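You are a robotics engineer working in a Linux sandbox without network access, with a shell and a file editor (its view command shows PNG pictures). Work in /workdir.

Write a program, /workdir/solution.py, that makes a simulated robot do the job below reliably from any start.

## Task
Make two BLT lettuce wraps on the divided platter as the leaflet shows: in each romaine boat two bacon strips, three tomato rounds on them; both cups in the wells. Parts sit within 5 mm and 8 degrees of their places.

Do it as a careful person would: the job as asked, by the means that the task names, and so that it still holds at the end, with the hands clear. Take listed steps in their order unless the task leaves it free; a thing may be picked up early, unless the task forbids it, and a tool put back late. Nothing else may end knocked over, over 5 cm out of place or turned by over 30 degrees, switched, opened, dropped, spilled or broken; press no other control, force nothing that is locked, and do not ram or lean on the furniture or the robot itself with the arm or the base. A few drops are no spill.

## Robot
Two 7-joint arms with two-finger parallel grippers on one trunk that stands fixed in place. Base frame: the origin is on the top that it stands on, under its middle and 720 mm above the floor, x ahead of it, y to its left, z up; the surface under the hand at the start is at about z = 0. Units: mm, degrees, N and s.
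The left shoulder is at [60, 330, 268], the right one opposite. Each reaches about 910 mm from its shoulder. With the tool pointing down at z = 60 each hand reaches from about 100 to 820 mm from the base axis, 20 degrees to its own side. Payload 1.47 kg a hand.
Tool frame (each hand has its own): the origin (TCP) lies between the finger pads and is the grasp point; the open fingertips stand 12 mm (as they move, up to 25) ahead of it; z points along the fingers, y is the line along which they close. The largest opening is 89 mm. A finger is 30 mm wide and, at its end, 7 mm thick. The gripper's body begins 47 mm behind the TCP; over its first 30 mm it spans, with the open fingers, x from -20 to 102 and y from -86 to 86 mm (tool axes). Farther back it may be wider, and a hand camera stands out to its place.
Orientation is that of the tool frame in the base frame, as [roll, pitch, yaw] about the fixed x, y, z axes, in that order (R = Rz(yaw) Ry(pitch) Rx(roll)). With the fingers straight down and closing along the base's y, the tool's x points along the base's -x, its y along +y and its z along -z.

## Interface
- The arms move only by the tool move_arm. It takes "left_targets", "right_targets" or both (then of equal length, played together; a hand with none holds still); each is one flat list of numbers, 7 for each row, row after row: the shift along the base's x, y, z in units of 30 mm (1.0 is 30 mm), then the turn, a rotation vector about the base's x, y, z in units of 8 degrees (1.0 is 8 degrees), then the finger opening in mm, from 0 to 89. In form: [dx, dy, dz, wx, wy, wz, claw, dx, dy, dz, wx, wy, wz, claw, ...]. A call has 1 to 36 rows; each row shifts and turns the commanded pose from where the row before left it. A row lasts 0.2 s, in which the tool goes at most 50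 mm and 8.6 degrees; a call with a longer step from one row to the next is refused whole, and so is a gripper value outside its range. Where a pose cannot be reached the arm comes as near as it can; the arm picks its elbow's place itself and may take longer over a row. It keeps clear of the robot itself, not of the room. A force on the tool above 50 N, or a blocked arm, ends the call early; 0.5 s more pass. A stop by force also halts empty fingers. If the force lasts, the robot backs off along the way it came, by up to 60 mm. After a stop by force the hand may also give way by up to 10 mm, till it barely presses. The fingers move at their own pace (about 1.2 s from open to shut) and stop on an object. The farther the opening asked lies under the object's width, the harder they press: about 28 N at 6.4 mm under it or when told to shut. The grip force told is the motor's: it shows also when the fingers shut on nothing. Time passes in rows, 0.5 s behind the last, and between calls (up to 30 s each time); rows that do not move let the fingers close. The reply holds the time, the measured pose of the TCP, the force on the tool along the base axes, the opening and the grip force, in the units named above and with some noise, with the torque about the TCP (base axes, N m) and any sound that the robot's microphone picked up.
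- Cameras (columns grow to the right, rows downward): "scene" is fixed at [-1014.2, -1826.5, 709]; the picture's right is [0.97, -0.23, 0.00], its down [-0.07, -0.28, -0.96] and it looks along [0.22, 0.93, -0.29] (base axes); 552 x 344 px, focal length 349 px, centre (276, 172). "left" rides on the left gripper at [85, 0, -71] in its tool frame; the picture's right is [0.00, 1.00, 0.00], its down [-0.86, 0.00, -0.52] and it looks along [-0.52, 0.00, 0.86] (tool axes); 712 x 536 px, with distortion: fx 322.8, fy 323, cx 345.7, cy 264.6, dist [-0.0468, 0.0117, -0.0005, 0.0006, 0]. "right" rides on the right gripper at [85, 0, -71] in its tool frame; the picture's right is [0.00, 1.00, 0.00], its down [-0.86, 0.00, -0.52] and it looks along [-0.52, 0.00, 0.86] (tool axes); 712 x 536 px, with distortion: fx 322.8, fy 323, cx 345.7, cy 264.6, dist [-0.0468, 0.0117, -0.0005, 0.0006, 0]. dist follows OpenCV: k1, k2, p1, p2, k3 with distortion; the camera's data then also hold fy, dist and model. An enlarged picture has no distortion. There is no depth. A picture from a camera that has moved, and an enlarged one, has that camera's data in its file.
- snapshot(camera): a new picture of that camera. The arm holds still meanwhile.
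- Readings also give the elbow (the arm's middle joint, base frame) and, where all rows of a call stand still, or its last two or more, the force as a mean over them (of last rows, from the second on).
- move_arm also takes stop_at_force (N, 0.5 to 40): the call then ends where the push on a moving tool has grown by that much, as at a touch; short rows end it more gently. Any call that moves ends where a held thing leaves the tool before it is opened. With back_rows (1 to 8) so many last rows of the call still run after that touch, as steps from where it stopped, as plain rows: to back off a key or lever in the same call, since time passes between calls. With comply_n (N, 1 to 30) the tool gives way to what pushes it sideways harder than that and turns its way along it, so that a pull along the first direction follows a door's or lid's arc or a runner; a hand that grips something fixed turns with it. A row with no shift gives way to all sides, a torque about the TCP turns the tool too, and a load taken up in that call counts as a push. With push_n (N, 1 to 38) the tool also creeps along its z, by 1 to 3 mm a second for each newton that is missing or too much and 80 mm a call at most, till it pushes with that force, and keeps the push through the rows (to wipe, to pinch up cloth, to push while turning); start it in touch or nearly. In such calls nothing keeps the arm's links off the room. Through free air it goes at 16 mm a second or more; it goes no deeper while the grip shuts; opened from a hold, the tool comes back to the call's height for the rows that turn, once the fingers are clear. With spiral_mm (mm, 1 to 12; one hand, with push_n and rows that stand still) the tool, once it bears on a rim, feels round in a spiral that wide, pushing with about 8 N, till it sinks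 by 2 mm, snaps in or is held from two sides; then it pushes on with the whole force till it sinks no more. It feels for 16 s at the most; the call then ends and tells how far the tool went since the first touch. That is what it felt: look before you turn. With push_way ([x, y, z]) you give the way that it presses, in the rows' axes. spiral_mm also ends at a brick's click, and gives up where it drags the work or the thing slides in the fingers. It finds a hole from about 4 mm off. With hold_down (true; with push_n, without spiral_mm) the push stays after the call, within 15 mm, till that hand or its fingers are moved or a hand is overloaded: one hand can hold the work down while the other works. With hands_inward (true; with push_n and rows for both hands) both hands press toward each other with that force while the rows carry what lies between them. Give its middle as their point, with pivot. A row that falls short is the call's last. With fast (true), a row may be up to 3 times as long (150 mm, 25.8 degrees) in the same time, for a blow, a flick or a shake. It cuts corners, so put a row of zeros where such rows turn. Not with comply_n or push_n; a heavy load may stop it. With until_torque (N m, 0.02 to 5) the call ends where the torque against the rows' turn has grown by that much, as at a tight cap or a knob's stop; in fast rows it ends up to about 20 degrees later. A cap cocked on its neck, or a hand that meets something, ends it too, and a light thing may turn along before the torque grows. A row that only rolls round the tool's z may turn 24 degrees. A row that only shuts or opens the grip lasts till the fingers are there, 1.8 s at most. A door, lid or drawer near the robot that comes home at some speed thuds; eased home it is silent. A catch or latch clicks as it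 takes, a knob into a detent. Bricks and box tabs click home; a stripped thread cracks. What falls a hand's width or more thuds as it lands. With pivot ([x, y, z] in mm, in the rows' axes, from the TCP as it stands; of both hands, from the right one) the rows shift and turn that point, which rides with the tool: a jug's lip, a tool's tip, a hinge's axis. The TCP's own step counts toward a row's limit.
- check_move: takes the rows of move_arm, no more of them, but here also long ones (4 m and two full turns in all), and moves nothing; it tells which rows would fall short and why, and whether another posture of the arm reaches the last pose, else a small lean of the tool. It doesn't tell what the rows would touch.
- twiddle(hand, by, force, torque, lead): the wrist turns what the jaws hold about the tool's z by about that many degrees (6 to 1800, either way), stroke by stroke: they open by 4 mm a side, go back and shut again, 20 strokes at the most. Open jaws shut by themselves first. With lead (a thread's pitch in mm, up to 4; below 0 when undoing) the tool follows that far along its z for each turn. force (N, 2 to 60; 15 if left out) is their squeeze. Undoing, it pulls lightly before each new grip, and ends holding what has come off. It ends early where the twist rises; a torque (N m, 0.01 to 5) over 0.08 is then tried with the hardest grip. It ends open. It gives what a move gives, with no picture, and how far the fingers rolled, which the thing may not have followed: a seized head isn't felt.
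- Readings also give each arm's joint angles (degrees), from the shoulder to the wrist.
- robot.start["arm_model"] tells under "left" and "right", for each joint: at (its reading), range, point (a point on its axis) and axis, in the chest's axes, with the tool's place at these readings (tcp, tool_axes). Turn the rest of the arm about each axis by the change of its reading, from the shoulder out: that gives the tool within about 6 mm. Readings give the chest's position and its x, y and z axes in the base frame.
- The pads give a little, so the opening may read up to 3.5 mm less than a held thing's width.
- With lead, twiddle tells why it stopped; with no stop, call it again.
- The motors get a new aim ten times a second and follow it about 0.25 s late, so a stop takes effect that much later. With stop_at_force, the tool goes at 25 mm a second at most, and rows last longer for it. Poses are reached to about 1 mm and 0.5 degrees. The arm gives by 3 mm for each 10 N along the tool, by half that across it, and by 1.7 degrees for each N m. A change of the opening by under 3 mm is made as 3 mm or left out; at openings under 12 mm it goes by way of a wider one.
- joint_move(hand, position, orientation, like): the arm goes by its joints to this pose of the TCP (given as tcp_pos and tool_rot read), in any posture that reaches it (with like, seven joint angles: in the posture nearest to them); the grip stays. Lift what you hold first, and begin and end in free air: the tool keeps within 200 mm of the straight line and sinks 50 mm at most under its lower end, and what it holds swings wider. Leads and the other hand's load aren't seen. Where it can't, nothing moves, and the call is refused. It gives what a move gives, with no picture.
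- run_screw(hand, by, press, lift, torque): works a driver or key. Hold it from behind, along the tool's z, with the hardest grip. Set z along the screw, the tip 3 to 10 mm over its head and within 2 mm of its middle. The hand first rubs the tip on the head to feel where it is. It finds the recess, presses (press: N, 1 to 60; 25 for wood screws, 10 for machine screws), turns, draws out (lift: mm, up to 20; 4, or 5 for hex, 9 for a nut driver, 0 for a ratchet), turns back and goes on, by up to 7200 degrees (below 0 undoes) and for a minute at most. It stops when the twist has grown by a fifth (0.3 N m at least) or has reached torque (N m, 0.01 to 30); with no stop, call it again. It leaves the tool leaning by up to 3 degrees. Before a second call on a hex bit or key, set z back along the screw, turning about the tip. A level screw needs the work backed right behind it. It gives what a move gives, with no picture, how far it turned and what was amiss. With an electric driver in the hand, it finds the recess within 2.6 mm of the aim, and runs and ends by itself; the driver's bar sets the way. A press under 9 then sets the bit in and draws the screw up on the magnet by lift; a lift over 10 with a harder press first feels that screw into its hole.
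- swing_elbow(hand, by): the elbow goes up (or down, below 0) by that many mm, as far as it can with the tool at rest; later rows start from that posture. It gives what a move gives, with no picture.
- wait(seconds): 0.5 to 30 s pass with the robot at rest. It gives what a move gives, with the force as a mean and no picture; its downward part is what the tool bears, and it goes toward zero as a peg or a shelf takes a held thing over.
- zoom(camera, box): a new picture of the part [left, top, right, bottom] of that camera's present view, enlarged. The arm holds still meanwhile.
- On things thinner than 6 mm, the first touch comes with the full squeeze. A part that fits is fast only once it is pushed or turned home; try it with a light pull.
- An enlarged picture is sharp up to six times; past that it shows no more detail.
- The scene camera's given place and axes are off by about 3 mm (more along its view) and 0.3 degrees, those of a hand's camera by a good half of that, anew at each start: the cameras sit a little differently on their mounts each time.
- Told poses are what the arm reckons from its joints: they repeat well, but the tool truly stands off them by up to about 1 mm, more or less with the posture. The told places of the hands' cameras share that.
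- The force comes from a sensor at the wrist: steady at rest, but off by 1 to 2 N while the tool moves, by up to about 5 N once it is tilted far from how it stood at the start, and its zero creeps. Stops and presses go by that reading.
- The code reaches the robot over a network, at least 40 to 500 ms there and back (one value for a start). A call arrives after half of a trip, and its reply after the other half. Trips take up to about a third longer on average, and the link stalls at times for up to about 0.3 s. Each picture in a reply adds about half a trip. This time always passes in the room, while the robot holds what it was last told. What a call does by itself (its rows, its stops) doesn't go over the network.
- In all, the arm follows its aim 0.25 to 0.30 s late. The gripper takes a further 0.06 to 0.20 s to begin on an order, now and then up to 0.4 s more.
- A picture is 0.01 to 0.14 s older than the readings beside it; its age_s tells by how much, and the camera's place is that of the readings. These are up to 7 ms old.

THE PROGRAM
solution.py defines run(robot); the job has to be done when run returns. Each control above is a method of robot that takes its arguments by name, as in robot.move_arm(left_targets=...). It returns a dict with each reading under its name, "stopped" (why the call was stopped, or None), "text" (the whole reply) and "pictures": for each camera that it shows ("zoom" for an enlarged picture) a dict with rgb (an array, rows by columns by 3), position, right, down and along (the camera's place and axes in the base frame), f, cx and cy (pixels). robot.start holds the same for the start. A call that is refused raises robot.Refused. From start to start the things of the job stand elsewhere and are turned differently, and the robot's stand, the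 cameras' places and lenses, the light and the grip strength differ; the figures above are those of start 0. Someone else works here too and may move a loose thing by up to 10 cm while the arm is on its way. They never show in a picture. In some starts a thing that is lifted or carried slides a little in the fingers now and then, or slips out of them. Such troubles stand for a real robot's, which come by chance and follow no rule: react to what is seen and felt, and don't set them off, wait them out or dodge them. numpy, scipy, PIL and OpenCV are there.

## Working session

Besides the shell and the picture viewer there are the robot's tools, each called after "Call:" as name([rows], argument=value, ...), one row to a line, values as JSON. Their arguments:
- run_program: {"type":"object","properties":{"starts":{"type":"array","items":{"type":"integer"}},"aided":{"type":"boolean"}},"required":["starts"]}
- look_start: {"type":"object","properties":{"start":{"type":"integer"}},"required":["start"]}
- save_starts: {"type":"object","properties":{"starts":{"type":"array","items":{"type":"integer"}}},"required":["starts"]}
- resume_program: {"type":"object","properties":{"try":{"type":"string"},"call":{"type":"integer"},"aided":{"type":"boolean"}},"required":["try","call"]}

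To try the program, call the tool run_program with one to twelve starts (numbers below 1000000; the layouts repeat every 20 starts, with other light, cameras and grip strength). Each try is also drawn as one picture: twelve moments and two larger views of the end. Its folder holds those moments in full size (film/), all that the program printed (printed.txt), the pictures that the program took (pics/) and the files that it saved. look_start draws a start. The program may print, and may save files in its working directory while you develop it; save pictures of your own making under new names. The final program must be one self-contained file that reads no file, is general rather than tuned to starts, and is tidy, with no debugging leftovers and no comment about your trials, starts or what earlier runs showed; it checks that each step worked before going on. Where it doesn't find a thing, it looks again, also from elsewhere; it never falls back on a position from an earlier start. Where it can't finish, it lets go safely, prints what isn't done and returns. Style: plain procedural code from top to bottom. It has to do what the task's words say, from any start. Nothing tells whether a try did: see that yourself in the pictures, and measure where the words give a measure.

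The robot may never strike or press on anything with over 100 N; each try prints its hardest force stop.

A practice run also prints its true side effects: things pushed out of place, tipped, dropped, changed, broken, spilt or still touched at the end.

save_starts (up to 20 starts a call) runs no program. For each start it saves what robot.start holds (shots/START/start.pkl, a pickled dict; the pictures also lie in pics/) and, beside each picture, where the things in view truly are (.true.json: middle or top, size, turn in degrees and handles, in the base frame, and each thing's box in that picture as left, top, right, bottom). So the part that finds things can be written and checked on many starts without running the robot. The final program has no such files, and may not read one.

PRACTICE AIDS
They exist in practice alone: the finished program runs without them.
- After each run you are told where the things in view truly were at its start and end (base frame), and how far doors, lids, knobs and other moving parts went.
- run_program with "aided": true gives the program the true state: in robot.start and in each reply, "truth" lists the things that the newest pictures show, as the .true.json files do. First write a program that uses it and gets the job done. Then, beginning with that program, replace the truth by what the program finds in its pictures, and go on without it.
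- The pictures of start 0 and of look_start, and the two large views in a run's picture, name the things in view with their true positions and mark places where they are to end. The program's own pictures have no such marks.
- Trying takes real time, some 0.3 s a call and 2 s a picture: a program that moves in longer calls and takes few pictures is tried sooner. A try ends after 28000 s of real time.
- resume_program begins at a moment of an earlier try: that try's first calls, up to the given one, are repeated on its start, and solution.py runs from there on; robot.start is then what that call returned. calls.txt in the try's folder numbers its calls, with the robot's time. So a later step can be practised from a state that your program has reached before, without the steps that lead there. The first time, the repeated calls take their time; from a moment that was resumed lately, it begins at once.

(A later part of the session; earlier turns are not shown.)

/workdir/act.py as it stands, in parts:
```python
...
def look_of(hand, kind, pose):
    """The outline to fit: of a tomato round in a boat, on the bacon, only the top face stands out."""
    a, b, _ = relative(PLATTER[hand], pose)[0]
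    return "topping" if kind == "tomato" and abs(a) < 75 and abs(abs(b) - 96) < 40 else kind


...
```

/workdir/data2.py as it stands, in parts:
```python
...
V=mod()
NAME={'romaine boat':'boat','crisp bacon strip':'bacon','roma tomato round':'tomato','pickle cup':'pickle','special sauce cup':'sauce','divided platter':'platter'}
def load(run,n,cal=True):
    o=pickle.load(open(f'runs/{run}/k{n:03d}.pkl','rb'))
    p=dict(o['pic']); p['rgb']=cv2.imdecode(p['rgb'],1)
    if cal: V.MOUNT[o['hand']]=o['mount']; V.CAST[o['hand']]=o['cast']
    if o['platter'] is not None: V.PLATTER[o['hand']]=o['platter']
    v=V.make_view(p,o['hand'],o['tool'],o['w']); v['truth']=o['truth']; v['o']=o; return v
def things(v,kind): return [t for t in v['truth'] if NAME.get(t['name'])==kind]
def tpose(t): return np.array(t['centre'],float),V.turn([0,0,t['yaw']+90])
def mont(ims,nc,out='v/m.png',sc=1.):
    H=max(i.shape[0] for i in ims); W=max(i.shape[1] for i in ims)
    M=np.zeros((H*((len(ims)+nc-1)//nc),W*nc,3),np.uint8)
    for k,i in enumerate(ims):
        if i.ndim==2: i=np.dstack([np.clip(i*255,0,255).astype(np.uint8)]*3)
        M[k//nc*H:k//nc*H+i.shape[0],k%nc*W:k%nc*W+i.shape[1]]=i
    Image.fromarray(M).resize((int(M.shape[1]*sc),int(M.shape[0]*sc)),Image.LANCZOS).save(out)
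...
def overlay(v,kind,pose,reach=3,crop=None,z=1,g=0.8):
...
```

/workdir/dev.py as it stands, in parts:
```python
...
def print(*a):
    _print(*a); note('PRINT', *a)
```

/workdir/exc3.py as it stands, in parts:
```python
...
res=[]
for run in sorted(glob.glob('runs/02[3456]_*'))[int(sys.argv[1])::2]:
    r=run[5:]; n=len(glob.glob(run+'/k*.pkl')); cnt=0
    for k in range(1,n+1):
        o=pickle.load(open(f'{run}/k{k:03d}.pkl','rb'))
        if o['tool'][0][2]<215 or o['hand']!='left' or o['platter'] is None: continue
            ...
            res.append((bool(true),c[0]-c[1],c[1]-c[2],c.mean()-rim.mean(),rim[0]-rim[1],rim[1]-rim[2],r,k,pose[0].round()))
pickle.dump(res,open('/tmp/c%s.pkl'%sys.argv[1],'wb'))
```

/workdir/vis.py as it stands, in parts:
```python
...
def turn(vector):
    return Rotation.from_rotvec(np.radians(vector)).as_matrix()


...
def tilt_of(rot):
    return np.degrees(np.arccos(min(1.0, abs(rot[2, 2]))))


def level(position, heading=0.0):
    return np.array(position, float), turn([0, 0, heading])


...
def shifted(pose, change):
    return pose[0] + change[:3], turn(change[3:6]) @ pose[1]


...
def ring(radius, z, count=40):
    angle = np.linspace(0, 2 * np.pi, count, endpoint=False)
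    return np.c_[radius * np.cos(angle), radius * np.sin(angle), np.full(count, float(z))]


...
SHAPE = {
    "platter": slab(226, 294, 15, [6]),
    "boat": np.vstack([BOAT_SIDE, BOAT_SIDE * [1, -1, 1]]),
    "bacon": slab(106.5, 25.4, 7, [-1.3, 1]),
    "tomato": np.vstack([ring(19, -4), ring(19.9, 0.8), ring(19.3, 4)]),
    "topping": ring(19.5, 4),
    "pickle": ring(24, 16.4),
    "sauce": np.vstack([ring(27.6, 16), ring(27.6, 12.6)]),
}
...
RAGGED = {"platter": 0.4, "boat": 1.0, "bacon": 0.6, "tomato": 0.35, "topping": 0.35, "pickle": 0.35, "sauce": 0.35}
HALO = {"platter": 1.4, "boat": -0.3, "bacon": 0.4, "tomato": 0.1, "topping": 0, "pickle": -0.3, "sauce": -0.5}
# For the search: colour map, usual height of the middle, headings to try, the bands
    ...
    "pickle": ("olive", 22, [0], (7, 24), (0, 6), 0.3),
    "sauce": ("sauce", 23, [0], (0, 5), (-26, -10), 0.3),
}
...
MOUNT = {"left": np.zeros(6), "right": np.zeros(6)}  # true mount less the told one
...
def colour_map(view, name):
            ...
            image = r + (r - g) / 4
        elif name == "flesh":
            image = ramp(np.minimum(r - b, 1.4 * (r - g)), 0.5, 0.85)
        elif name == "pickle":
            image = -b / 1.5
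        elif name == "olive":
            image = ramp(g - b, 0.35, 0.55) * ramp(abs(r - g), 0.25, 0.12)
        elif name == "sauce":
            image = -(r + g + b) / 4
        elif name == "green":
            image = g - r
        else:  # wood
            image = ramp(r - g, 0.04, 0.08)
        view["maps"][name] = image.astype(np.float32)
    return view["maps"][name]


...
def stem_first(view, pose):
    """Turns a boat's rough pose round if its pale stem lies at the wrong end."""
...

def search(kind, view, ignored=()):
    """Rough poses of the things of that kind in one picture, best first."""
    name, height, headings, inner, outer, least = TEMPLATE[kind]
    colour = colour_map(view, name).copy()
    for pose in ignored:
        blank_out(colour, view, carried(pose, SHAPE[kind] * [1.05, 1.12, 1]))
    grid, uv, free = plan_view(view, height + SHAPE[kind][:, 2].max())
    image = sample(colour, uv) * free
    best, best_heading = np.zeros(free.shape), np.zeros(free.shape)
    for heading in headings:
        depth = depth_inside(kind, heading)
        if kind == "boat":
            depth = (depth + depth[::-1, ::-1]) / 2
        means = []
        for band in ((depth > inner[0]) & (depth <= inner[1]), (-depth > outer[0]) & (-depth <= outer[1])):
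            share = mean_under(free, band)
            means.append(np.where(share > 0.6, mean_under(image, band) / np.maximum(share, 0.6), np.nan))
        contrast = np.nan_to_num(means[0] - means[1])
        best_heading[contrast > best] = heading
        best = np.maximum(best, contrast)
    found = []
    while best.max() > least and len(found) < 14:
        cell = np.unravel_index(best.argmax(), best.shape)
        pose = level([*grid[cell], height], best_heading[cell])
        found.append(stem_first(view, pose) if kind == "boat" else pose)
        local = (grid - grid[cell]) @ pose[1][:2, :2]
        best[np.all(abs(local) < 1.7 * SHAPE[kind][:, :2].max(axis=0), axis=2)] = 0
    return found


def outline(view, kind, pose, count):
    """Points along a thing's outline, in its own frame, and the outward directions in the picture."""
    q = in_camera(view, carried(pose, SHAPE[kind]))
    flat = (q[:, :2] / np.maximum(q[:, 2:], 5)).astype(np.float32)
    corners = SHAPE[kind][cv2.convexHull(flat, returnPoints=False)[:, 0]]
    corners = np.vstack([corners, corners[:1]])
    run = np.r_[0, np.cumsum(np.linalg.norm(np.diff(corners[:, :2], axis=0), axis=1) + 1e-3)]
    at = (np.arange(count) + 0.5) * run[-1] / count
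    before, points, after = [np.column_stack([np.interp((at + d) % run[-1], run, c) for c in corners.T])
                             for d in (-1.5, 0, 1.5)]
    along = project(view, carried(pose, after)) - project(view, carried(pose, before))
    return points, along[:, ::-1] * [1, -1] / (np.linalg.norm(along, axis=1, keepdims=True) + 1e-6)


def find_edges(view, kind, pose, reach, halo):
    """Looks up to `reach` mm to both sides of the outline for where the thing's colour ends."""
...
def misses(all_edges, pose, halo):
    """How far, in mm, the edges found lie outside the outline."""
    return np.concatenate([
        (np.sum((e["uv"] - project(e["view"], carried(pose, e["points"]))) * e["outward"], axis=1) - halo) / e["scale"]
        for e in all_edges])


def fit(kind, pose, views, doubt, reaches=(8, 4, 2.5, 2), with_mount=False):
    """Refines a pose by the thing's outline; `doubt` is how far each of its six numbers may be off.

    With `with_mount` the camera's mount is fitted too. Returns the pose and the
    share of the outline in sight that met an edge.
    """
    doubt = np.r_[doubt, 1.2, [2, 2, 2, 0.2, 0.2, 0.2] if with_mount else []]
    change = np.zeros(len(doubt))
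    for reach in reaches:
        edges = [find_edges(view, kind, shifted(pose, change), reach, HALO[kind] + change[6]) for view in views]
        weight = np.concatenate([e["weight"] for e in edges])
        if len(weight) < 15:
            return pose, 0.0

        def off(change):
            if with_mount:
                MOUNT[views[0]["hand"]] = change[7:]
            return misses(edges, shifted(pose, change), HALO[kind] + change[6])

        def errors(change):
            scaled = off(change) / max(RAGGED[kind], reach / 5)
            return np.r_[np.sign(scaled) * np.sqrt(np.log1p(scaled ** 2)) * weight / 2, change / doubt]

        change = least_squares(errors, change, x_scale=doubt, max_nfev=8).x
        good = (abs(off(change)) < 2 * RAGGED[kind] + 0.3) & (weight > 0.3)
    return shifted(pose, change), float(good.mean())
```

```bash
cd /workdir && cat > exc4.py <<'E'
import pickle,numpy as np,cv2
res=pickle.load(open('/tmp/c0.pkl','rb'))+pickle.load(open('/tmp/c1.pkl','rb'))
A=np.array([x[:6] for x in res],float); T=A[:,0]>0
print(T.sum(),(~T).sum())
for i,n in enumerate(['c r-g','c g-b','contrast','rim r-g','rim g-b'],1): print(n,np.percentile(A[T,i],[0,2,50,98,100]).round(2),np.percentile(A[~T,i],[0,2,50,98,100]).round(2))
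ok=(A[:,1]>0.1)&(A[:,1]<0.45)&(A[:,2]>0.05)&(A[:,2]<0.3)&(A[:,3]>0.4)
print((ok&T).sum(),(ok&~T).sum())
for x,o in zip(res,ok):
    if o!=x[0]: print(x[0],np.round(x[1:6],2),x[6:])
E
python3 exc4.py | head -50
```

```text
191 2188
c r-g [0.03 0.1  0.18 0.24 0.25] [-0.59 -0.26  0.01  0.8   0.84]
c g-b [0.11 0.12 0.14 0.17 0.18] [-0.07 -0.04  0.07  0.42  1.04]
contrast [0.89 0.93 1.39 1.64 1.66] [-0.02  0.08  0.52  1.38  1.57]
rim r-g [-0.06 -0.05  0.07  0.16  0.19] [-0.57 -0.41  0.01  0.68  1.14]
rim g-b [0.03 0.06 0.22 0.3  0.33] [-0.08 -0.02  0.31  0.92  1.12]
188 70
False [0.17 0.29 0.63 0.   0.36] ('025_start100', 15, array([322., 452.,  23.]))
False [ 0.36  0.28  0.48 -0.08  0.35] ('025_start100', 110, array([ 240., -165.,   23.]))
False [ 0.12  0.05  1.36 -0.03  0.51] ('025_start104', 118, array([386.,  51.,  23.]))
False [ 0.14  0.05  1.36 -0.04  0.55] ('025_start104', 123, array([386.,  51.,  23.]))
False [0.38 0.08 1.15 0.05 0.32] ('025_start115', 112, array([384., 154.,  23.]))
False [0.35 0.27 0.47 0.01 0.24] ('025_start115', 112, array([288., -14.,  23.]))
False [0.34 0.05 1.26 0.04 0.39] ('025_start115', 117, array([386., 154.,  23.]))
False [ 0.28  0.28  0.49 -0.04  0.16] ('025_start115', 117, array([288., -12.,  23.]))
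False [0.38 0.07 1.16 0.05 0.35] ('025_start115', 125, array([384., 154.,  23.]))
False [0.37 0.1  1.14 0.05 0.29] ('025_start115', 130, array([384., 155.,  23.]))
False [ 0.35  0.28  0.47 -0.02  0.24] ('025_start115', 130, array([288., -13.,  23.]))
False [ 0.37  0.29  0.44 -0.01  0.32] ('026_start121', 161, array([ 238., -113.,   23.]))
False [ 0.38  0.26  0.49 -0.    0.38] ('026_start121', 168, array([ 234., -127.,   23.]))
True [0.1  0.16 1.59 0.07 0.29] ('026_start136', 8, array([248., 300.,  23.]))
False [0.37 0.12 0.94 0.13 0.37] ('026_start136', 121, array([338.,  53.,  23.]))
False [0.15 0.25 0.82 0.01 0.51] ('023_start26', 22, array([ 531., -415.,   23.]))
False [0.27 0.08 1.36 0.03 0.61] ('023_start26', 100, array([384., -46.,  23.]))
False [0.12 0.28 0.77 0.1  0.47] ('023_start26', 107, array([ 531., -415.,   23.]))
False [0.24 0.05 1.4  0.04 0.7 ] ('023_start26', 108, array([384., -46.,  23.]))
False [ 0.43  0.23  0.49 -0.09  0.35] ('023_start26', 108, array([ 288., -212.,   23.]))
False [ 0.23  0.07  1.39 -0.04  0.79] ('025_start102', 119, array([388.,  50.,  23.]))
False [ 0.2   0.06  1.38 -0.03  0.81] ('025_start102', 127, array([388.,  49.,  23.]))
False [ 0.24  0.07  1.37 -0.01  0.85] ('025_start102', 132, array([388.,  49.,  23.]))
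False [ 0.24  0.07  1.18 -0.01  0.34] ('025_start105', 126, array([382.,  54.,  23.]))
False [0.13 0.25 0.51 0.07 0.19] ('025_start114', 22, array([ 339., -149.,   23.]))
False [0.14 0.24 0.53 0.09 0.15] ('025_start114', 122, array([ 337., -150.,   23.]))
False [ 0.14  0.25  0.49 -0.03  0.28] ('025_start114', 124, array([ 420., -133.,   23.]))
False [ 0.44  0.07  1.27 -0.09  0.65] ('025_start114', 125, array([384., 112.,  23.]))
False [ 0.25  0.26  0.6  -0.03  0.31] ('025_start114', 125, array([284., 122.,  23.]))
False [0.13 0.24 0.55 0.1  0.1 ] ('025_start114', 127, array([ 338., -150.,   23.]))
False [0.13 0.25 0.47 0.12 0.18] ('025_start114', 130, array([ 341., -148.,   23.]))
False [ 0.14  0.26  0.46 -0.06  0.19] ('025_start114', 133, array([ 420., -133.,   23.]))
False [ 0.45  0.06  1.27 -0.1   0.72] ('025_start114', 134, array([384., 112.,  23.]))
False [0.17 0.27 0.6  0.02 0.24] ('025_start114', 134, array([284., 122.,  23.]))
False [0.13 0.25 0.53 0.09 0.13] ('025_start114', 136, array([ 338., -150.,   23.]))
False [0.14 0.27 0.44 0.01 0.2 ] ('025_start114', 136, array([ 400., -148.,   23.]))
False [0.43 0.09 1.09 0.11 0.36] ('025_start114', 137, array([338., 103.,  23.]))
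False [0.13 0.25 0.48 0.01 0.27] ('025_start114', 139, array([ 420., -133.,   23.]))
False [0.23 0.25 0.57 0.02 0.26] ('025_start114', 140, array([284., 121.,  23.]))
False [0.13 0.24 0.53 0.1  0.13] ('025_start114', 142, array([ 338., -150.,   23.]))
False [0.45 0.09 1.01 0.2  0.32] ('025_start114', 143, array([338., 104.,  23.]))
False [0.13 0.24 0.51 0.1  0.19] ('025_start114', 145, array([ 337., -149.,   23.]))
False [0.12 0.25 0.48 0.   0.27] ('025_start114', 148, array([ 420., -133.,   23.]))
```

```bash
cd /workdir && cat > exc5.py <<'E'
from data2 import *
import sys,os
src=open('vis.py').read()
a=src.index('def fit('); exec(src[a:].replace('return shifted(pose, change), float(good.mean())','LAST[:]=[change[6]]; return shifted(pose, change), float(good.mean())'),V.__dict__); V.LAST=[0]
a=src.index('def search('); b=src.index('def outline('); exec(src[a:b].replace('found.append(stem_first(view, pose) if kind == "boat" else pose)','found.append((pose,best.max()))').replace('def search(','def search2('),V.__dict__)
res=[]
for run in sorted(glob.glob('runs/02[3456]_*'))[int(sys.argv[1])::2]:
    r=run[5:]; n=len(glob.glob(run+'/k*.pkl')); cnt=0
    for k in range(1,n+1):
        o=pickle.load(open(f'{run}/k{k:03d}.pkl','rb'))
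        if o['tool'][0][2]<215 or o['hand']!='left' or o['platter'] is None: continue
        v=load(r,k)
        T=things(v,'sauce')
        for rough,c in V.search2('sauce',v):
            true=bool(T) and np.linalg.norm(rough[0][:2]-T[0]['centre'][:2])<14
            if not true and c<0.4: continue
            fits=[]
            for g in [rough]+[(rough[0] - V.turn(tip)[:, 2] * [16, 16, 0], V.turn(tip)) for tip in V.ring(20, 0, 4)]:
                fits.append((*V.fit('sauce',g,[v],[10,10,2,8,8,8],reaches=(12,6,3,2)),V.LAST[0]))
            p,q,h=max(fits,key=lambda r:r[1]-V.tilt_of(r[0][1])/200)
            res.append((bool(true),c,q,h,V.tilt_of(p[1]),T[0]['tilt'] if true else 0,r,k,rough[0].round()))
pickle.dump(res,open('/tmp/c%s.pkl'%sys.argv[1],'wb'))
E
(python3 exc5.py 0 & python3 exc5.py 1; wait); cat > exc6.py <<'E'
import pickle,numpy as np,cv2
res=pickle.load(open('/tmp/c0.pkl','rb'))+pickle.load(open('/tmp/c1.pkl','rb'))
A=np.array([x[:6] for x in res],float); T=A[:,0]>0
print(T.sum(),(~T).sum())
for i,n in enumerate(['contrast','q','halo'],1): print(n,np.percentile(A[T,i],[0,2,10,50,98,100]).round(2),np.percentile(A[~T,i],[0,2,50,90,98,100]).round(2))
for x in sorted(res,key=lambda x:-x[2]):
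    if (not x[0] and x[2]>0.6) or (x[0] and (x[2]<0.72 or abs(x[4]-x[5])>8)): print(x[0],np.round(x[1:6],2),x[6:])
E
python3 exc6.py
```

```text
191 562
contrast [0.38 0.39 0.42 0.87 1.03 1.06] [0.4  0.4  0.48 0.72 0.77 0.85]
q [0.53 0.6  0.85 1.   1.   1.  ] [0.   0.12 0.35 0.55 0.61 0.71]
halo [-0.16  0.11  0.24  0.43  1.05  2.3 ] [-2.3  -1.7  -0.09  0.89  1.71  3.23]
True [ 0.82  0.76  2.12 21.88  0.  ] ('026_start121', 175, array([236., -50.,  23.]))
False [ 0.41  0.71 -0.31 25.77  0.  ] ('026_start134', 128, array([296., -76.,  23.]))
True [ 0.7   0.71  2.3  28.53  0.  ] ('026_start121', 160, array([266., 259.,  23.]))
True [0.76 0.69 0.35 2.78 0.  ] ('026_start123', 135, array([288., -51.,  23.]))
False [ 0.65  0.67 -1.47 27.09  0.  ] ('025_start102', 127, array([ 340., -127.,   23.]))
False [ 0.55  0.67 -1.19 24.46  0.  ] ('023_start26', 108, array([ 340., -224.,   23.]))
False [ 0.64  0.67 -1.59 26.4   0.  ] ('025_start102', 119, array([ 340., -126.,   23.]))
False [ 0.56  0.66 -1.76 26.47  0.  ] ('026_start128', 121, array([ 342., -128.,   23.]))
False [ 0.57  0.66 -1.75 27.88  0.  ] ('026_start128', 135, array([ 342., -129.,   23.]))
True [ 0.64  0.65 -0.16  6.71  0.  ] ('026_start134', 149, array([278., 292.,  23.]))
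False [ 0.6   0.65 -1.24 26.03  0.  ] ('025_start105', 126, array([ 340., -126.,   23.]))
False [ 0.49  0.64 -1.11 21.37  0.  ] ('026_start134', 145, array([340., -76.,  23.]))
False [ 0.54  0.64 -0.24 22.02  0.  ] ('023_start26', 108, array([298., -44.,  23.]))
False [ 0.54  0.63 -1.57 26.55  0.  ] ('025_start117', 166, array([ 296., -181.,   23.]))
False [ 0.54  0.62 -1.6  24.69  0.  ] ('023_start12', 116, array([ 338., -126.,   23.]))
True [ 0.58  0.62  0.89  8.08 21.  ] ('025_start114', 140, array([212., 305.,  23.]))
False [ 0.61  0.61 -1.14 23.19  0.  ] ('025_start100', 110, array([ 292., -177.,   23.]))
False [ 0.59  0.61 -1.49 25.5   0.  ] ('025_start115', 117, array([340., -26.,  23.]))
False [ 0.61  0.61 -0.31 22.86  0.  ] ('026_start139', 113, array([300.,   7.,  23.]))
False [ 0.54  0.6  -0.87 10.55  0.  ] ('026_start137', 121, array([ 298., -171.,   23.]))
True [ 0.56  0.6   1.23  6.87 21.  ] ('025_start114', 155, array([212., 305.,  23.]))
True [ 0.57  0.6   0.9   7.69 21.  ] ('025_start114', 134, array([212., 306.,  23.]))
True [ 0.57  0.6   1.    7.26 21.  ] ('025_start114', 149, array([212., 305.,  23.]))
True [ 0.58  0.6   0.93  7.32 21.  ] ('025_start114', 164, array([212., 306.,  23.]))
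True [ 0.56  0.59  0.94  8.24 21.  ] ('025_start114', 125, array([212., 306.,  23.]))
True [ 0.39  0.53  1.72  2.68 21.  ] ('025_start114', 8, array([212., 305.,  23.]))
```

```bash
cd /workdir && cat > exh.py <<'E'
from data2 import *
import sys,os
src=open('vis.py').read()
a=src.index('def fit('); exec(src[a:].replace('return shifted(pose, change), float(good.mean())','LAST[:]=[change[6]]; return shifted(pose, change), float(good.mean())'),V.__dict__); V.LAST=[0]
res=[]
for run in sorted(glob.glob('runs/02[3456]_*'))[int(sys.argv[1])::2]:
    r=run[5:]; n=len(glob.glob(run+'/k*.pkl'))
    for k in range(8,n+1,5):
        v=load(r,k)
        for t in v['truth']:
            kind=NAME.get(t['name'])
            if not kind or t['tilt']>3: continue
            pose=tpose(t)
            if kind=='platter': pose=V.level([*pose[0][:2],7],t['yaw']+90)
            kk=V.look_of(v['hand'],kind,pose) if v['hand'] in V.PLATTER else kind
            p,q=V.fit(kk,pose,[v],[10,10,2,8,8,8] if kind!='platter' else [3,3,.1,.05,.05,1.5])
            if q>0.7: res.append((kk,V.LAST[0],q,r,k))
pickle.dump(res,open('/tmp/c%s.pkl'%sys.argv[1],'wb'))
E
(python3 exh.py 0 & python3 exh.py 1; wait); python3 - <<'E'
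import pickle,numpy as np
res=pickle.load(open('/tmp/c0.pkl','rb'))+pickle.load(open('/tmp/c1.pkl','rb'))
for k in sorted({x[0] for x in res}):
    h=[x[1] for x in res if x[0]==k]; print(k,len(h),np.percentile(h,[0,1,10,50,90,99,100]).round(2))
E
```

```text
bacon 713 [-2.39 -1.65 -1.25 -0.59  0.29  0.76  1.54]
boat 724 [-0.93 -0.68 -0.32 -0.11  0.1   0.34  0.67]
pickle 178 [-0.48 -0.47 -0.2   0.03  0.31  0.59  0.7 ]
platter 280 [-0.64 -0.51 -0.32  0.12  0.49  1.22  2.04]
sauce 161 [-0.29 -0.17 -0.03  0.24  0.45  0.6   0.94]
tomato 1048 [-1.19 -0.96 -0.58 -0.17  0.08  0.42  0.75]
topping 790 [-0.57 -0.38 -0.13  0.13  0.46  0.75  1.01]
```

```bash
cd /workdir && python3 - <<'E'
s=open('vis.py').read()
s=s.replace('''    change = np.zeros(len(doubt))
    for reach in reaches:
        edges = [find_edges(view, kind, shifted(pose, change), reach, HALO[kind] + change[6]) for view in views]
        weight = np.concatenate([e["weight"] for e in edges])
        if len(weight) < 15:
            return pose, 0.0

        def off(change):
            if with_mount:
                MOUNT[views[0]["hand"]] = change[7:]
            return misses(edges, shifted(pose, change), HALO[kind] + change[6])

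        def errors(change):
            scaled = off(change) / max(RAGGED[kind], reach / 5)
            return np.r_[np.sign(scaled) * np.sqrt(np.log1p(scaled ** 2)) * weight / 2, change / doubt]

        change = least_squares(errors, change, x_scale=doubt, max_nfev=8).x
        good = (abs(off(change)) < 2 * RAGGED[kind] + 0.3) & (weight > 0.3)
    return shifted(pose, change), float(good.mean())
''','''    change = np.zeros(len(doubt))

    def halo(change):
        return HALO[kind] + np.clip(change[6], -1.6, 1.6)

    def off(change):
        if with_mount:
            MOUNT[views[0]["hand"]] = change[7:]
        return misses(edges, shifted(pose, change), halo(change))

    def errors(change):
        scaled = off(change) / max(RAGGED[kind], reach / 5)
        return np.r_[np.sign(scaled) * np.sqrt(np.log1p(scaled ** 2)) * weight / 2, change / doubt]

    for reach in reaches:
        edges = [find_edges(view, kind, shifted(pose, change), reach, halo(change)) for view in views]
        weight = np.concatenate([e["weight"] for e in edges])
        if len(weight) < 15:
            return pose, 0.0
        change = least_squares(errors, change, x_scale=doubt, max_nfev=8).x
    good = (abs(off(change)) < 2 * RAGGED[kind] + 0.3) & (weight > 0.3)
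    return shifted(pose, change), float(good.mean())
''')
open('vis.py','w').write(s)
E
cat > exs.py <<'E'
from data2 import *
ims=[]
for r,k in [('025_start114',125),('025_start114',140),('025_start114',122),('026_start134',149),('026_start121',160),('026_start121',175),('026_start123',135),('026_start121',153)]:
    v=load(r,k); T=things(v,'sauce')[0]
    rough=min(V.search('sauce',v),key=lambda p:np.linalg.norm(p[0][:2]-T['centre'][:2]))
    fits=[V.fit('sauce',g,[v],[10,10,2,8,8,8],reaches=(12,6,3,2)) for g in [rough]+[(rough[0] - V.turn(tip)[:, 2] * [16, 16, 0], V.turn(tip)) for tip in V.ring(20, 0, 4)]]
    print(r,k,T['centre'],T['tilt'],[(p[0].round().tolist(),round(V.tilt_of(p[1])),round(q,2)) for p,q in fits])
    p,q=max(fits,key=lambda r:r[1]-V.tilt_of(r[0][1])/200)
    ims.append(overlay(v,'sauce',p,2,crop=150,z=4))
mont(ims,4)
E
python3 exs.py
```

```text
025_start114 125 [207.0, 306.0, 23.0] 21 [([212.0, 310.0, 23.0], 8, 0.59), ([210.0, 316.0, 23.0], 25, 0.44), ([209.0, 310.0, 23.0], 16, 0.62), ([212.0, 307.0, 23.0], 14, 0.6), ([208.0, 306.0, 23.0], 16, 0.55)]
025_start114 140 [207.0, 306.0, 23.0] 21 [([212.0, 310.0, 23.0], 8, 0.62), ([211.0, 316.0, 23.0], 22, 0.44), ([210.0, 311.0, 23.0], 14, 0.61), ([212.0, 307.0, 23.0], 14, 0.54), ([205.0, 306.0, 23.0], 21, 0.55)]
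025_start114 122 [207.0, 306.0, 23.0] 21 [([295.0, 85.0, 23.0], 4, 0.29), ([288.0, 92.0, 23.0], 22, 0.31), ([282.0, 89.0, 23.0], 21, 0.25), ([295.0, 77.0, 23.0], 18, 0.35), ([301.0, 83.0, 23.0], 13, 0.25)]
026_start134 149 [276.0, 292.0, 25.0] 0 [([275.0, 292.0, 23.0], 7, 0.65), ([275.0, 296.0, 23.0], 18, 0.56), ([272.0, 293.0, 23.0], 20, 0.64), ([275.0, 291.0, 23.0], 10, 0.67), ([275.0, 292.0, 23.0], 8, 0.65)]
026_start121 160 [265.0, 260.0, 25.0] 0 [([265.0, 260.0, 23.0], 11, 0.46), ([264.0, 265.0, 23.0], 25, 0.54), ([263.0, 259.0, 23.0], 20, 0.5), ([264.0, 257.0, 23.0], 23, 0.57), ([263.0, 259.0, 23.0], 9, 0.57)]
026_start121 175 [232.0, -50.0, 23.0] 0 [([233.0, -50.0, 24.0], 14, 0.67), ([233.0, -48.0, 24.0], 18, 0.69), ([232.0, -50.0, 23.0], 21, 0.71), ([233.0, -53.0, 24.0], 22, 0.57), ([234.0, -50.0, 24.0], 8, 0.56)]
026_start123 135 [283.0, -49.0, 23.0] 0 [([286.0, -51.0, 23.0], 10, 0.56), ([286.0, -49.0, 23.0], 13, 0.61), ([284.0, -51.0, 23.0], 21, 0.62), ([286.0, -53.0, 24.0], 22, 0.57), ([285.0, -50.0, 23.0], 3, 0.69)]
026_start121 153 [264.0, 261.0, 25.0] 0 [([263.0, 260.0, 23.0], 1, 0.82), ([263.0, 261.0, 23.0], 2, 0.85), ([262.0, 260.0, 23.0], 7, 0.72), ([263.0, 260.0, 23.0], 4, 0.76), ([263.0, 260.0, 23.0], 1, 0.82)]
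```

View /workdir/v/m.png

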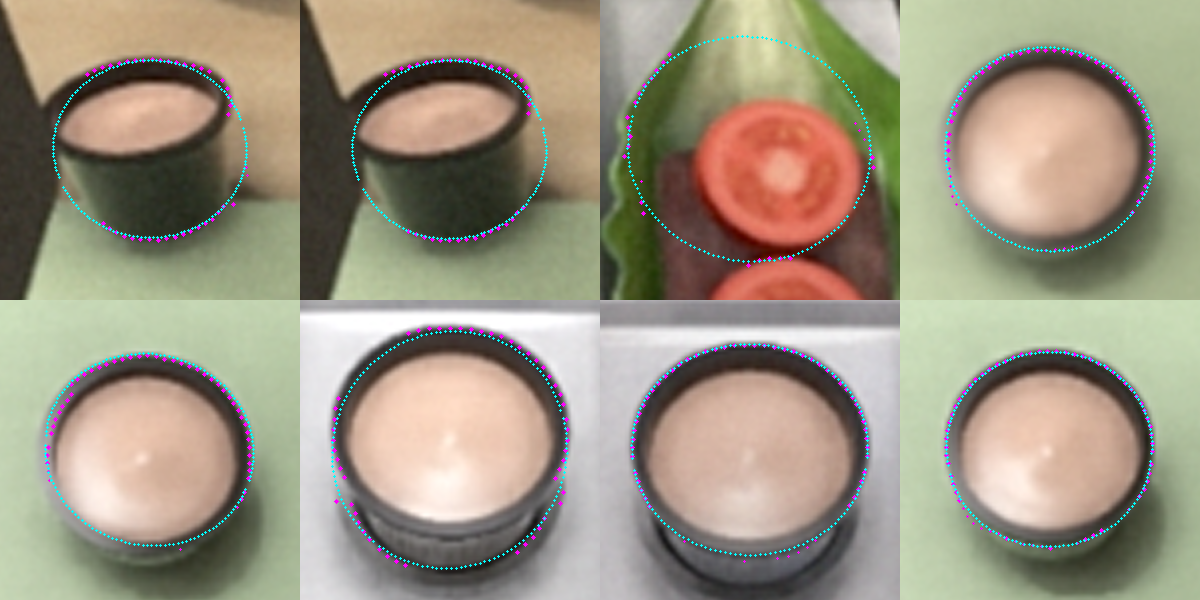

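```bash
cd /workdir && cp vis.py vis_v3.py && cp act.py act_v3.py && python3 - <<'E'
s=open('vis.py').read()
s=s.replace('''    "sauce": np.vstack([ring(27.6, 16), ring(27.6, 12.6)]),''','''    "sauce": np.vstack([ring(24.2, 16.4), ring(23.5, 12)]),''')
s=s.replace('''            image = -(r + g + b) / 4
''','''            image = 0.75 * r
''')
s=s.replace('''    "sauce": ("sauce", 23, [0], (0, 5), (-26, -10), 0.3),''','''    "sauce": ("sauce", 23, [0], (7, 24), (-1.5, 3.5), 0.3),''')
s=s.replace('''    flat = (q[:, :2] / np.maximum(q[:, 2:], 5)).astype(np.float32)
    corners = SHAPE[kind][cv2.convexHull(flat, returnPoints=False)[:, 0]]
''','''    shape, flat = SHAPE[kind], (q[:, :2] / np.maximum(q[:, 2:], 5)).astype(np.float32)
    if kind == "sauce":  # it shows through the cup's mouth: of the two rings, the inner point counts
        spread = np.linalg.norm(flat - flat.mean(axis=0), axis=1)
        inner = spread <= np.roll(spread, len(shape) // 2)
        shape, flat = shape[inner], flat[inner]
    corners = shape[cv2.convexHull(flat, returnPoints=False)[:, 0]]
''')
open('vis.py','w').write(s)
E
cat > exs2.py <<'E'
from data2 import *
from scipy.optimize import least_squares
D=[]
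for run in sorted(glob.glob('runs/02[3456]_*')):
    r=run[5:]; n=len(glob.glob(run+'/k*.pkl'))
    for k in range(max(1,n-22),n+1):
        o=pickle.load(open(f'{run}/k{k:03d}.pkl','rb'))
        T=[t for t in o['truth'] if t['name']=='special sauce cup']
        if not T or T[0]['tilt']>1 or o['hand']!='left': continue
        v=load(r,k); pose=tpose(T[0])
        p,q=V.fit('sauce',pose,[v],[1,1,.3,.3,.3,1],reaches=(3,2))
        e=V.find_edges(v,'sauce',p,2.5,-0.3)
        if len(e['weight'])<60: continue
        e['view']={kk:v[kk] for kk in ('hand','camera','dist','f','fy','cx','cy')}
        D.append((p,e,V.MOUNT['left'].copy(),q,r,k))
pickle.dump(D,open('/tmp/sauce.pkl','wb'))
print(len(D),np.percentile([d[3] for d in D],[0,5,50]))
E
python3 exs2.py; cat > exs3.py <<'E'
from data2 import *
from scipy.optimize import least_squares
D=pickle.load(open('/tmp/sauce.pkl','rb'))[::2]
def res(x):
    out=[]
    for i,(p,e,m,q,r,k) in enumerate(D):
        V.MOUNT['left']=m
        ang=np.arctan2(e['points'][:,1],e['points'][:,0]); c=np.c_[np.cos(ang),np.sin(ang),0*ang]
        ms=[V.misses([dict(e,points=c*rad+[0,0,z])],p,x[4]) for rad,z in ((x[0],x[1]),(x[2],x[3]))]
        mm=np.maximum(*ms)
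        A=c[:,:2]*e['weight'][:,None]; sol=np.linalg.solve(A.T@A+np.eye(2)*3,A.T@(mm*e['weight']))
        out.append((mm-c[:,:2]@sol)*e['weight'])
    return np.r_[np.concatenate(out),(x[1]-16.4)*20]
r=least_squares(res,[24.2,16.4,23.5,12,0],loss='soft_l1',f_scale=.3); print(r.x.round(2),np.percentile(abs(r.fun),[50,90,99]))
E
python3 exs3.py
```

```text
301 [0.46031746 0.86111111 0.92537313]
[23.51 15.75 23.71  9.6   0.76] [0.1347888  0.39360881 1.65897932]
```

```bash
cd /workdir && sed -i 's/np.vstack(\[ring(24.2, 16.4), ring(23.5, 12)\])/np.vstack([ring(23.5, 16), ring(23.7, 9.7)])/; s/"pickle": -0.3, "sauce": -0.5}/"pickle": -0.3, "sauce": 0.75}/' vis.py && python3 exs.py && cat > exs4.py <<'E'
from data2 import *
import sys
R=[]
for run in sorted(glob.glob('runs/02[3456]_*')):
    r=run[5:]; n=len(glob.glob(run+'/k*.pkl'))
    for k in range(max(1,n-45),n+1):
        o=pickle.load(open(f'{run}/k{k:03d}.pkl','rb'))
        T=[t for t in o['truth'] if t['name']=='special sauce cup']
        if not T or o['hand']!='left': continue
        v=load(r,k); pose=tpose(T[0])
        g=V.shifted(pose,np.random.randn(6)*[2,2,1,2,2,0])
        if T[0]['tilt']>10: g=(g[0],V.turn([0,-18,0]))
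        p,q=V.fit('sauce',g,[v],[10,10,2,8,8,8] )
        d=np.linalg.norm(v['camera'][0]-pose[0])
        R.append((d,q,*(p[0]-pose[0]),V.tilt_of(p[1])-T[0]['tilt'],T[0]['tilt'],len(V.find_edges(v,'sauce',p,2,.7)['weight']),r,k))
for lo,hi in((0,150),(150,260),(260,900)):
    A=np.array([x[:8] for x in R if lo<=x[0]<hi and x[7]>30]); print(lo,len(A),'q',np.percentile(A[:,1],[0,2,10,50]).round(2),'err',A[:,2:6].mean(0).round(2),A[:,2:6].std(0).round(2))
for x in sorted(R,key=lambda x:x[1])[:14]: print(np.round(x[:8],2),x[8:])
E
python3 exs4.py
```

```text
025_start114 125 [207.0, 306.0, 23.0] 21 [([206.0, 305.0, 23.0], 17, 0.76), ([210.0, 306.0, 23.0], 10, 0.51), ([212.0, 311.0, 23.0], 19, 0.33), ([211.0, 310.0, 23.0], 16, 0.39), ([205.0, 305.0, 23.0], 18, 0.98)]
025_start114 140 [207.0, 306.0, 23.0] 21 [([207.0, 305.0, 23.0], 13, 0.61), ([210.0, 306.0, 23.0], 11, 0.45), ([212.0, 311.0, 23.0], 19, 0.34), ([211.0, 310.0, 23.0], 17, 0.41), ([205.0, 306.0, 23.0], 18, 0.96)]
025_start114 122 [207.0, 306.0, 23.0] 21 [([297.0, 89.0, 22.0], 8, 0.57), ([302.0, 96.0, 23.0], 16, 0.51), ([291.0, 91.0, 23.0], 18, 0.56), ([295.0, 86.0, 23.0], 13, 0.6), ([304.0, 95.0, 23.0], 11, 0.64)]
026_start134 149 [276.0, 292.0, 25.0] 0 [([275.0, 293.0, 23.0], 5, 0.94), ([275.0, 293.0, 23.0], 5, 0.94), ([270.0, 293.0, 23.0], 31, 1.0), ([275.0, 293.0, 23.0], 6, 0.99), ([275.0, 293.0, 23.0], 3, 0.93)]
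026_start121 160 [265.0, 260.0, 25.0] 0 [([264.0, 260.0, 23.0], 4, 1.0), ([264.0, 260.0, 23.0], 4, 1.0), ([263.0, 260.0, 23.0], 5, 1.0), ([264.0, 260.0, 23.0], 5, 1.0), ([264.0, 260.0, 23.0], 3, 1.0)]
026_start121 175 [232.0, -50.0, 23.0] 0 [([233.0, -50.0, 23.0], 0, 1.0), ([233.0, -50.0, 23.0], 0, 1.0), ([232.0, -50.0, 23.0], 0, 1.0), ([233.0, -50.0, 23.0], 0, 1.0), ([233.0, -50.0, 23.0], 1, 1.0)]
026_start123 135 [283.0, -49.0, 23.0] 0 [([285.0, -50.0, 23.0], 0, 1.0), ([285.0, -50.0, 23.0], 1, 1.0), ([285.0, -50.0, 23.0], 0, 1.0), ([285.0, -50.0, 23.0], 0, 1.0), ([285.0, -50.0, 23.0], 1, 1.0)]
026_start121 153 [264.0, 261.0, 25.0] 0 [([262.0, 261.0, 23.0], 2, 1.0), ([262.0, 261.0, 23.0], 2, 1.0), ([262.0, 261.0, 23.0], 3, 1.0), ([262.0, 261.0, 23.0], 2, 1.0), ([263.0, 261.0, 23.0], 1, 1.0)]
0 167 q [0.83 0.87 0.9  0.95] err [ 0.52 -0.2  -0.02  0.47] [1.2  0.89 0.72 0.84]
150 138 q [0.38 0.74 0.83 0.93] err [ 0.26 -0.47 -0.03  1.67] [1.49 1.39 0.85 2.64]
260 179 q [0.49 0.74 0.82 1.  ] err [ 0.06 -0.41 -0.07  0.65] [1.47 1.14 0.94 1.99]
[ 4.3689e+02  0.0000e+00  1.6900e+00  4.3600e+00 -2.0000e-01  9.0000e-02
  0.0000e+00  0.0000e+00] ('023_start12', 112)
[428.32   0.     2.42  -0.48  -1.42   2.29   0.     0.  ] ('023_start12', 113)
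[ 4.5864e+02  0.0000e+00 -1.0300e+00  1.4000e-01  1.2000e+00  3.1000e-01
  0.0000e+00  0.0000e+00] ('023_start12', 114)
[150.19   0.    -0.8    1.54  -0.69   2.33   0.     8.  ] ('023_start26', 101)
[ 1.2741e+02  0.0000e+00  6.1000e-01  8.0000e-02 -7.0000e-01  3.3000e-01
  0.0000e+00  0.0000e+00] ('023_start26', 102)
[110.79   0.    -1.45   4.91   1.03   3.75   0.     0.  ] ('023_start26', 103)
[435.81   0.    -3.01   0.73  -0.55   1.98   0.     0.  ] ('023_start26', 104)
[4.2729e+02 0.0000e+00 1.4000e-01 4.4000e-01 5.3000e-01 1.8100e+00
 0.0000e+00 0.0000e+00] ('023_start26', 105)
[ 4.5542e+02  0.0000e+00  1.3500e+00 -4.3500e+00  2.1000e-01  4.4700e+00
  0.0000e+00  0.0000e+00] ('023_start26', 106)
[ 4.5095e+02  0.0000e+00 -1.5000e-01  2.3100e+00  2.7000e-01  4.0400e+00
  0.0000e+00  0.0000e+00] ('024_start61', 14)
[501.24   0.    -1.02   3.06  -0.92   3.6    0.     0.  ] ('024_start61', 15)
[136.41   0.     0.32   1.44  -0.59   5.48   0.     0.  ] ('024_start61', 25)
[ 4.5544e+02  0.0000e+00 -3.6200e+00 -1.1300e+00  2.0000e-01  2.2500e+00
  0.0000e+00  0.0000e+00] ('024_start61', 28)
[209.12   0.     1.08   0.74  -0.59   1.37   0.     0.  ] ('024_start78', 25)
```

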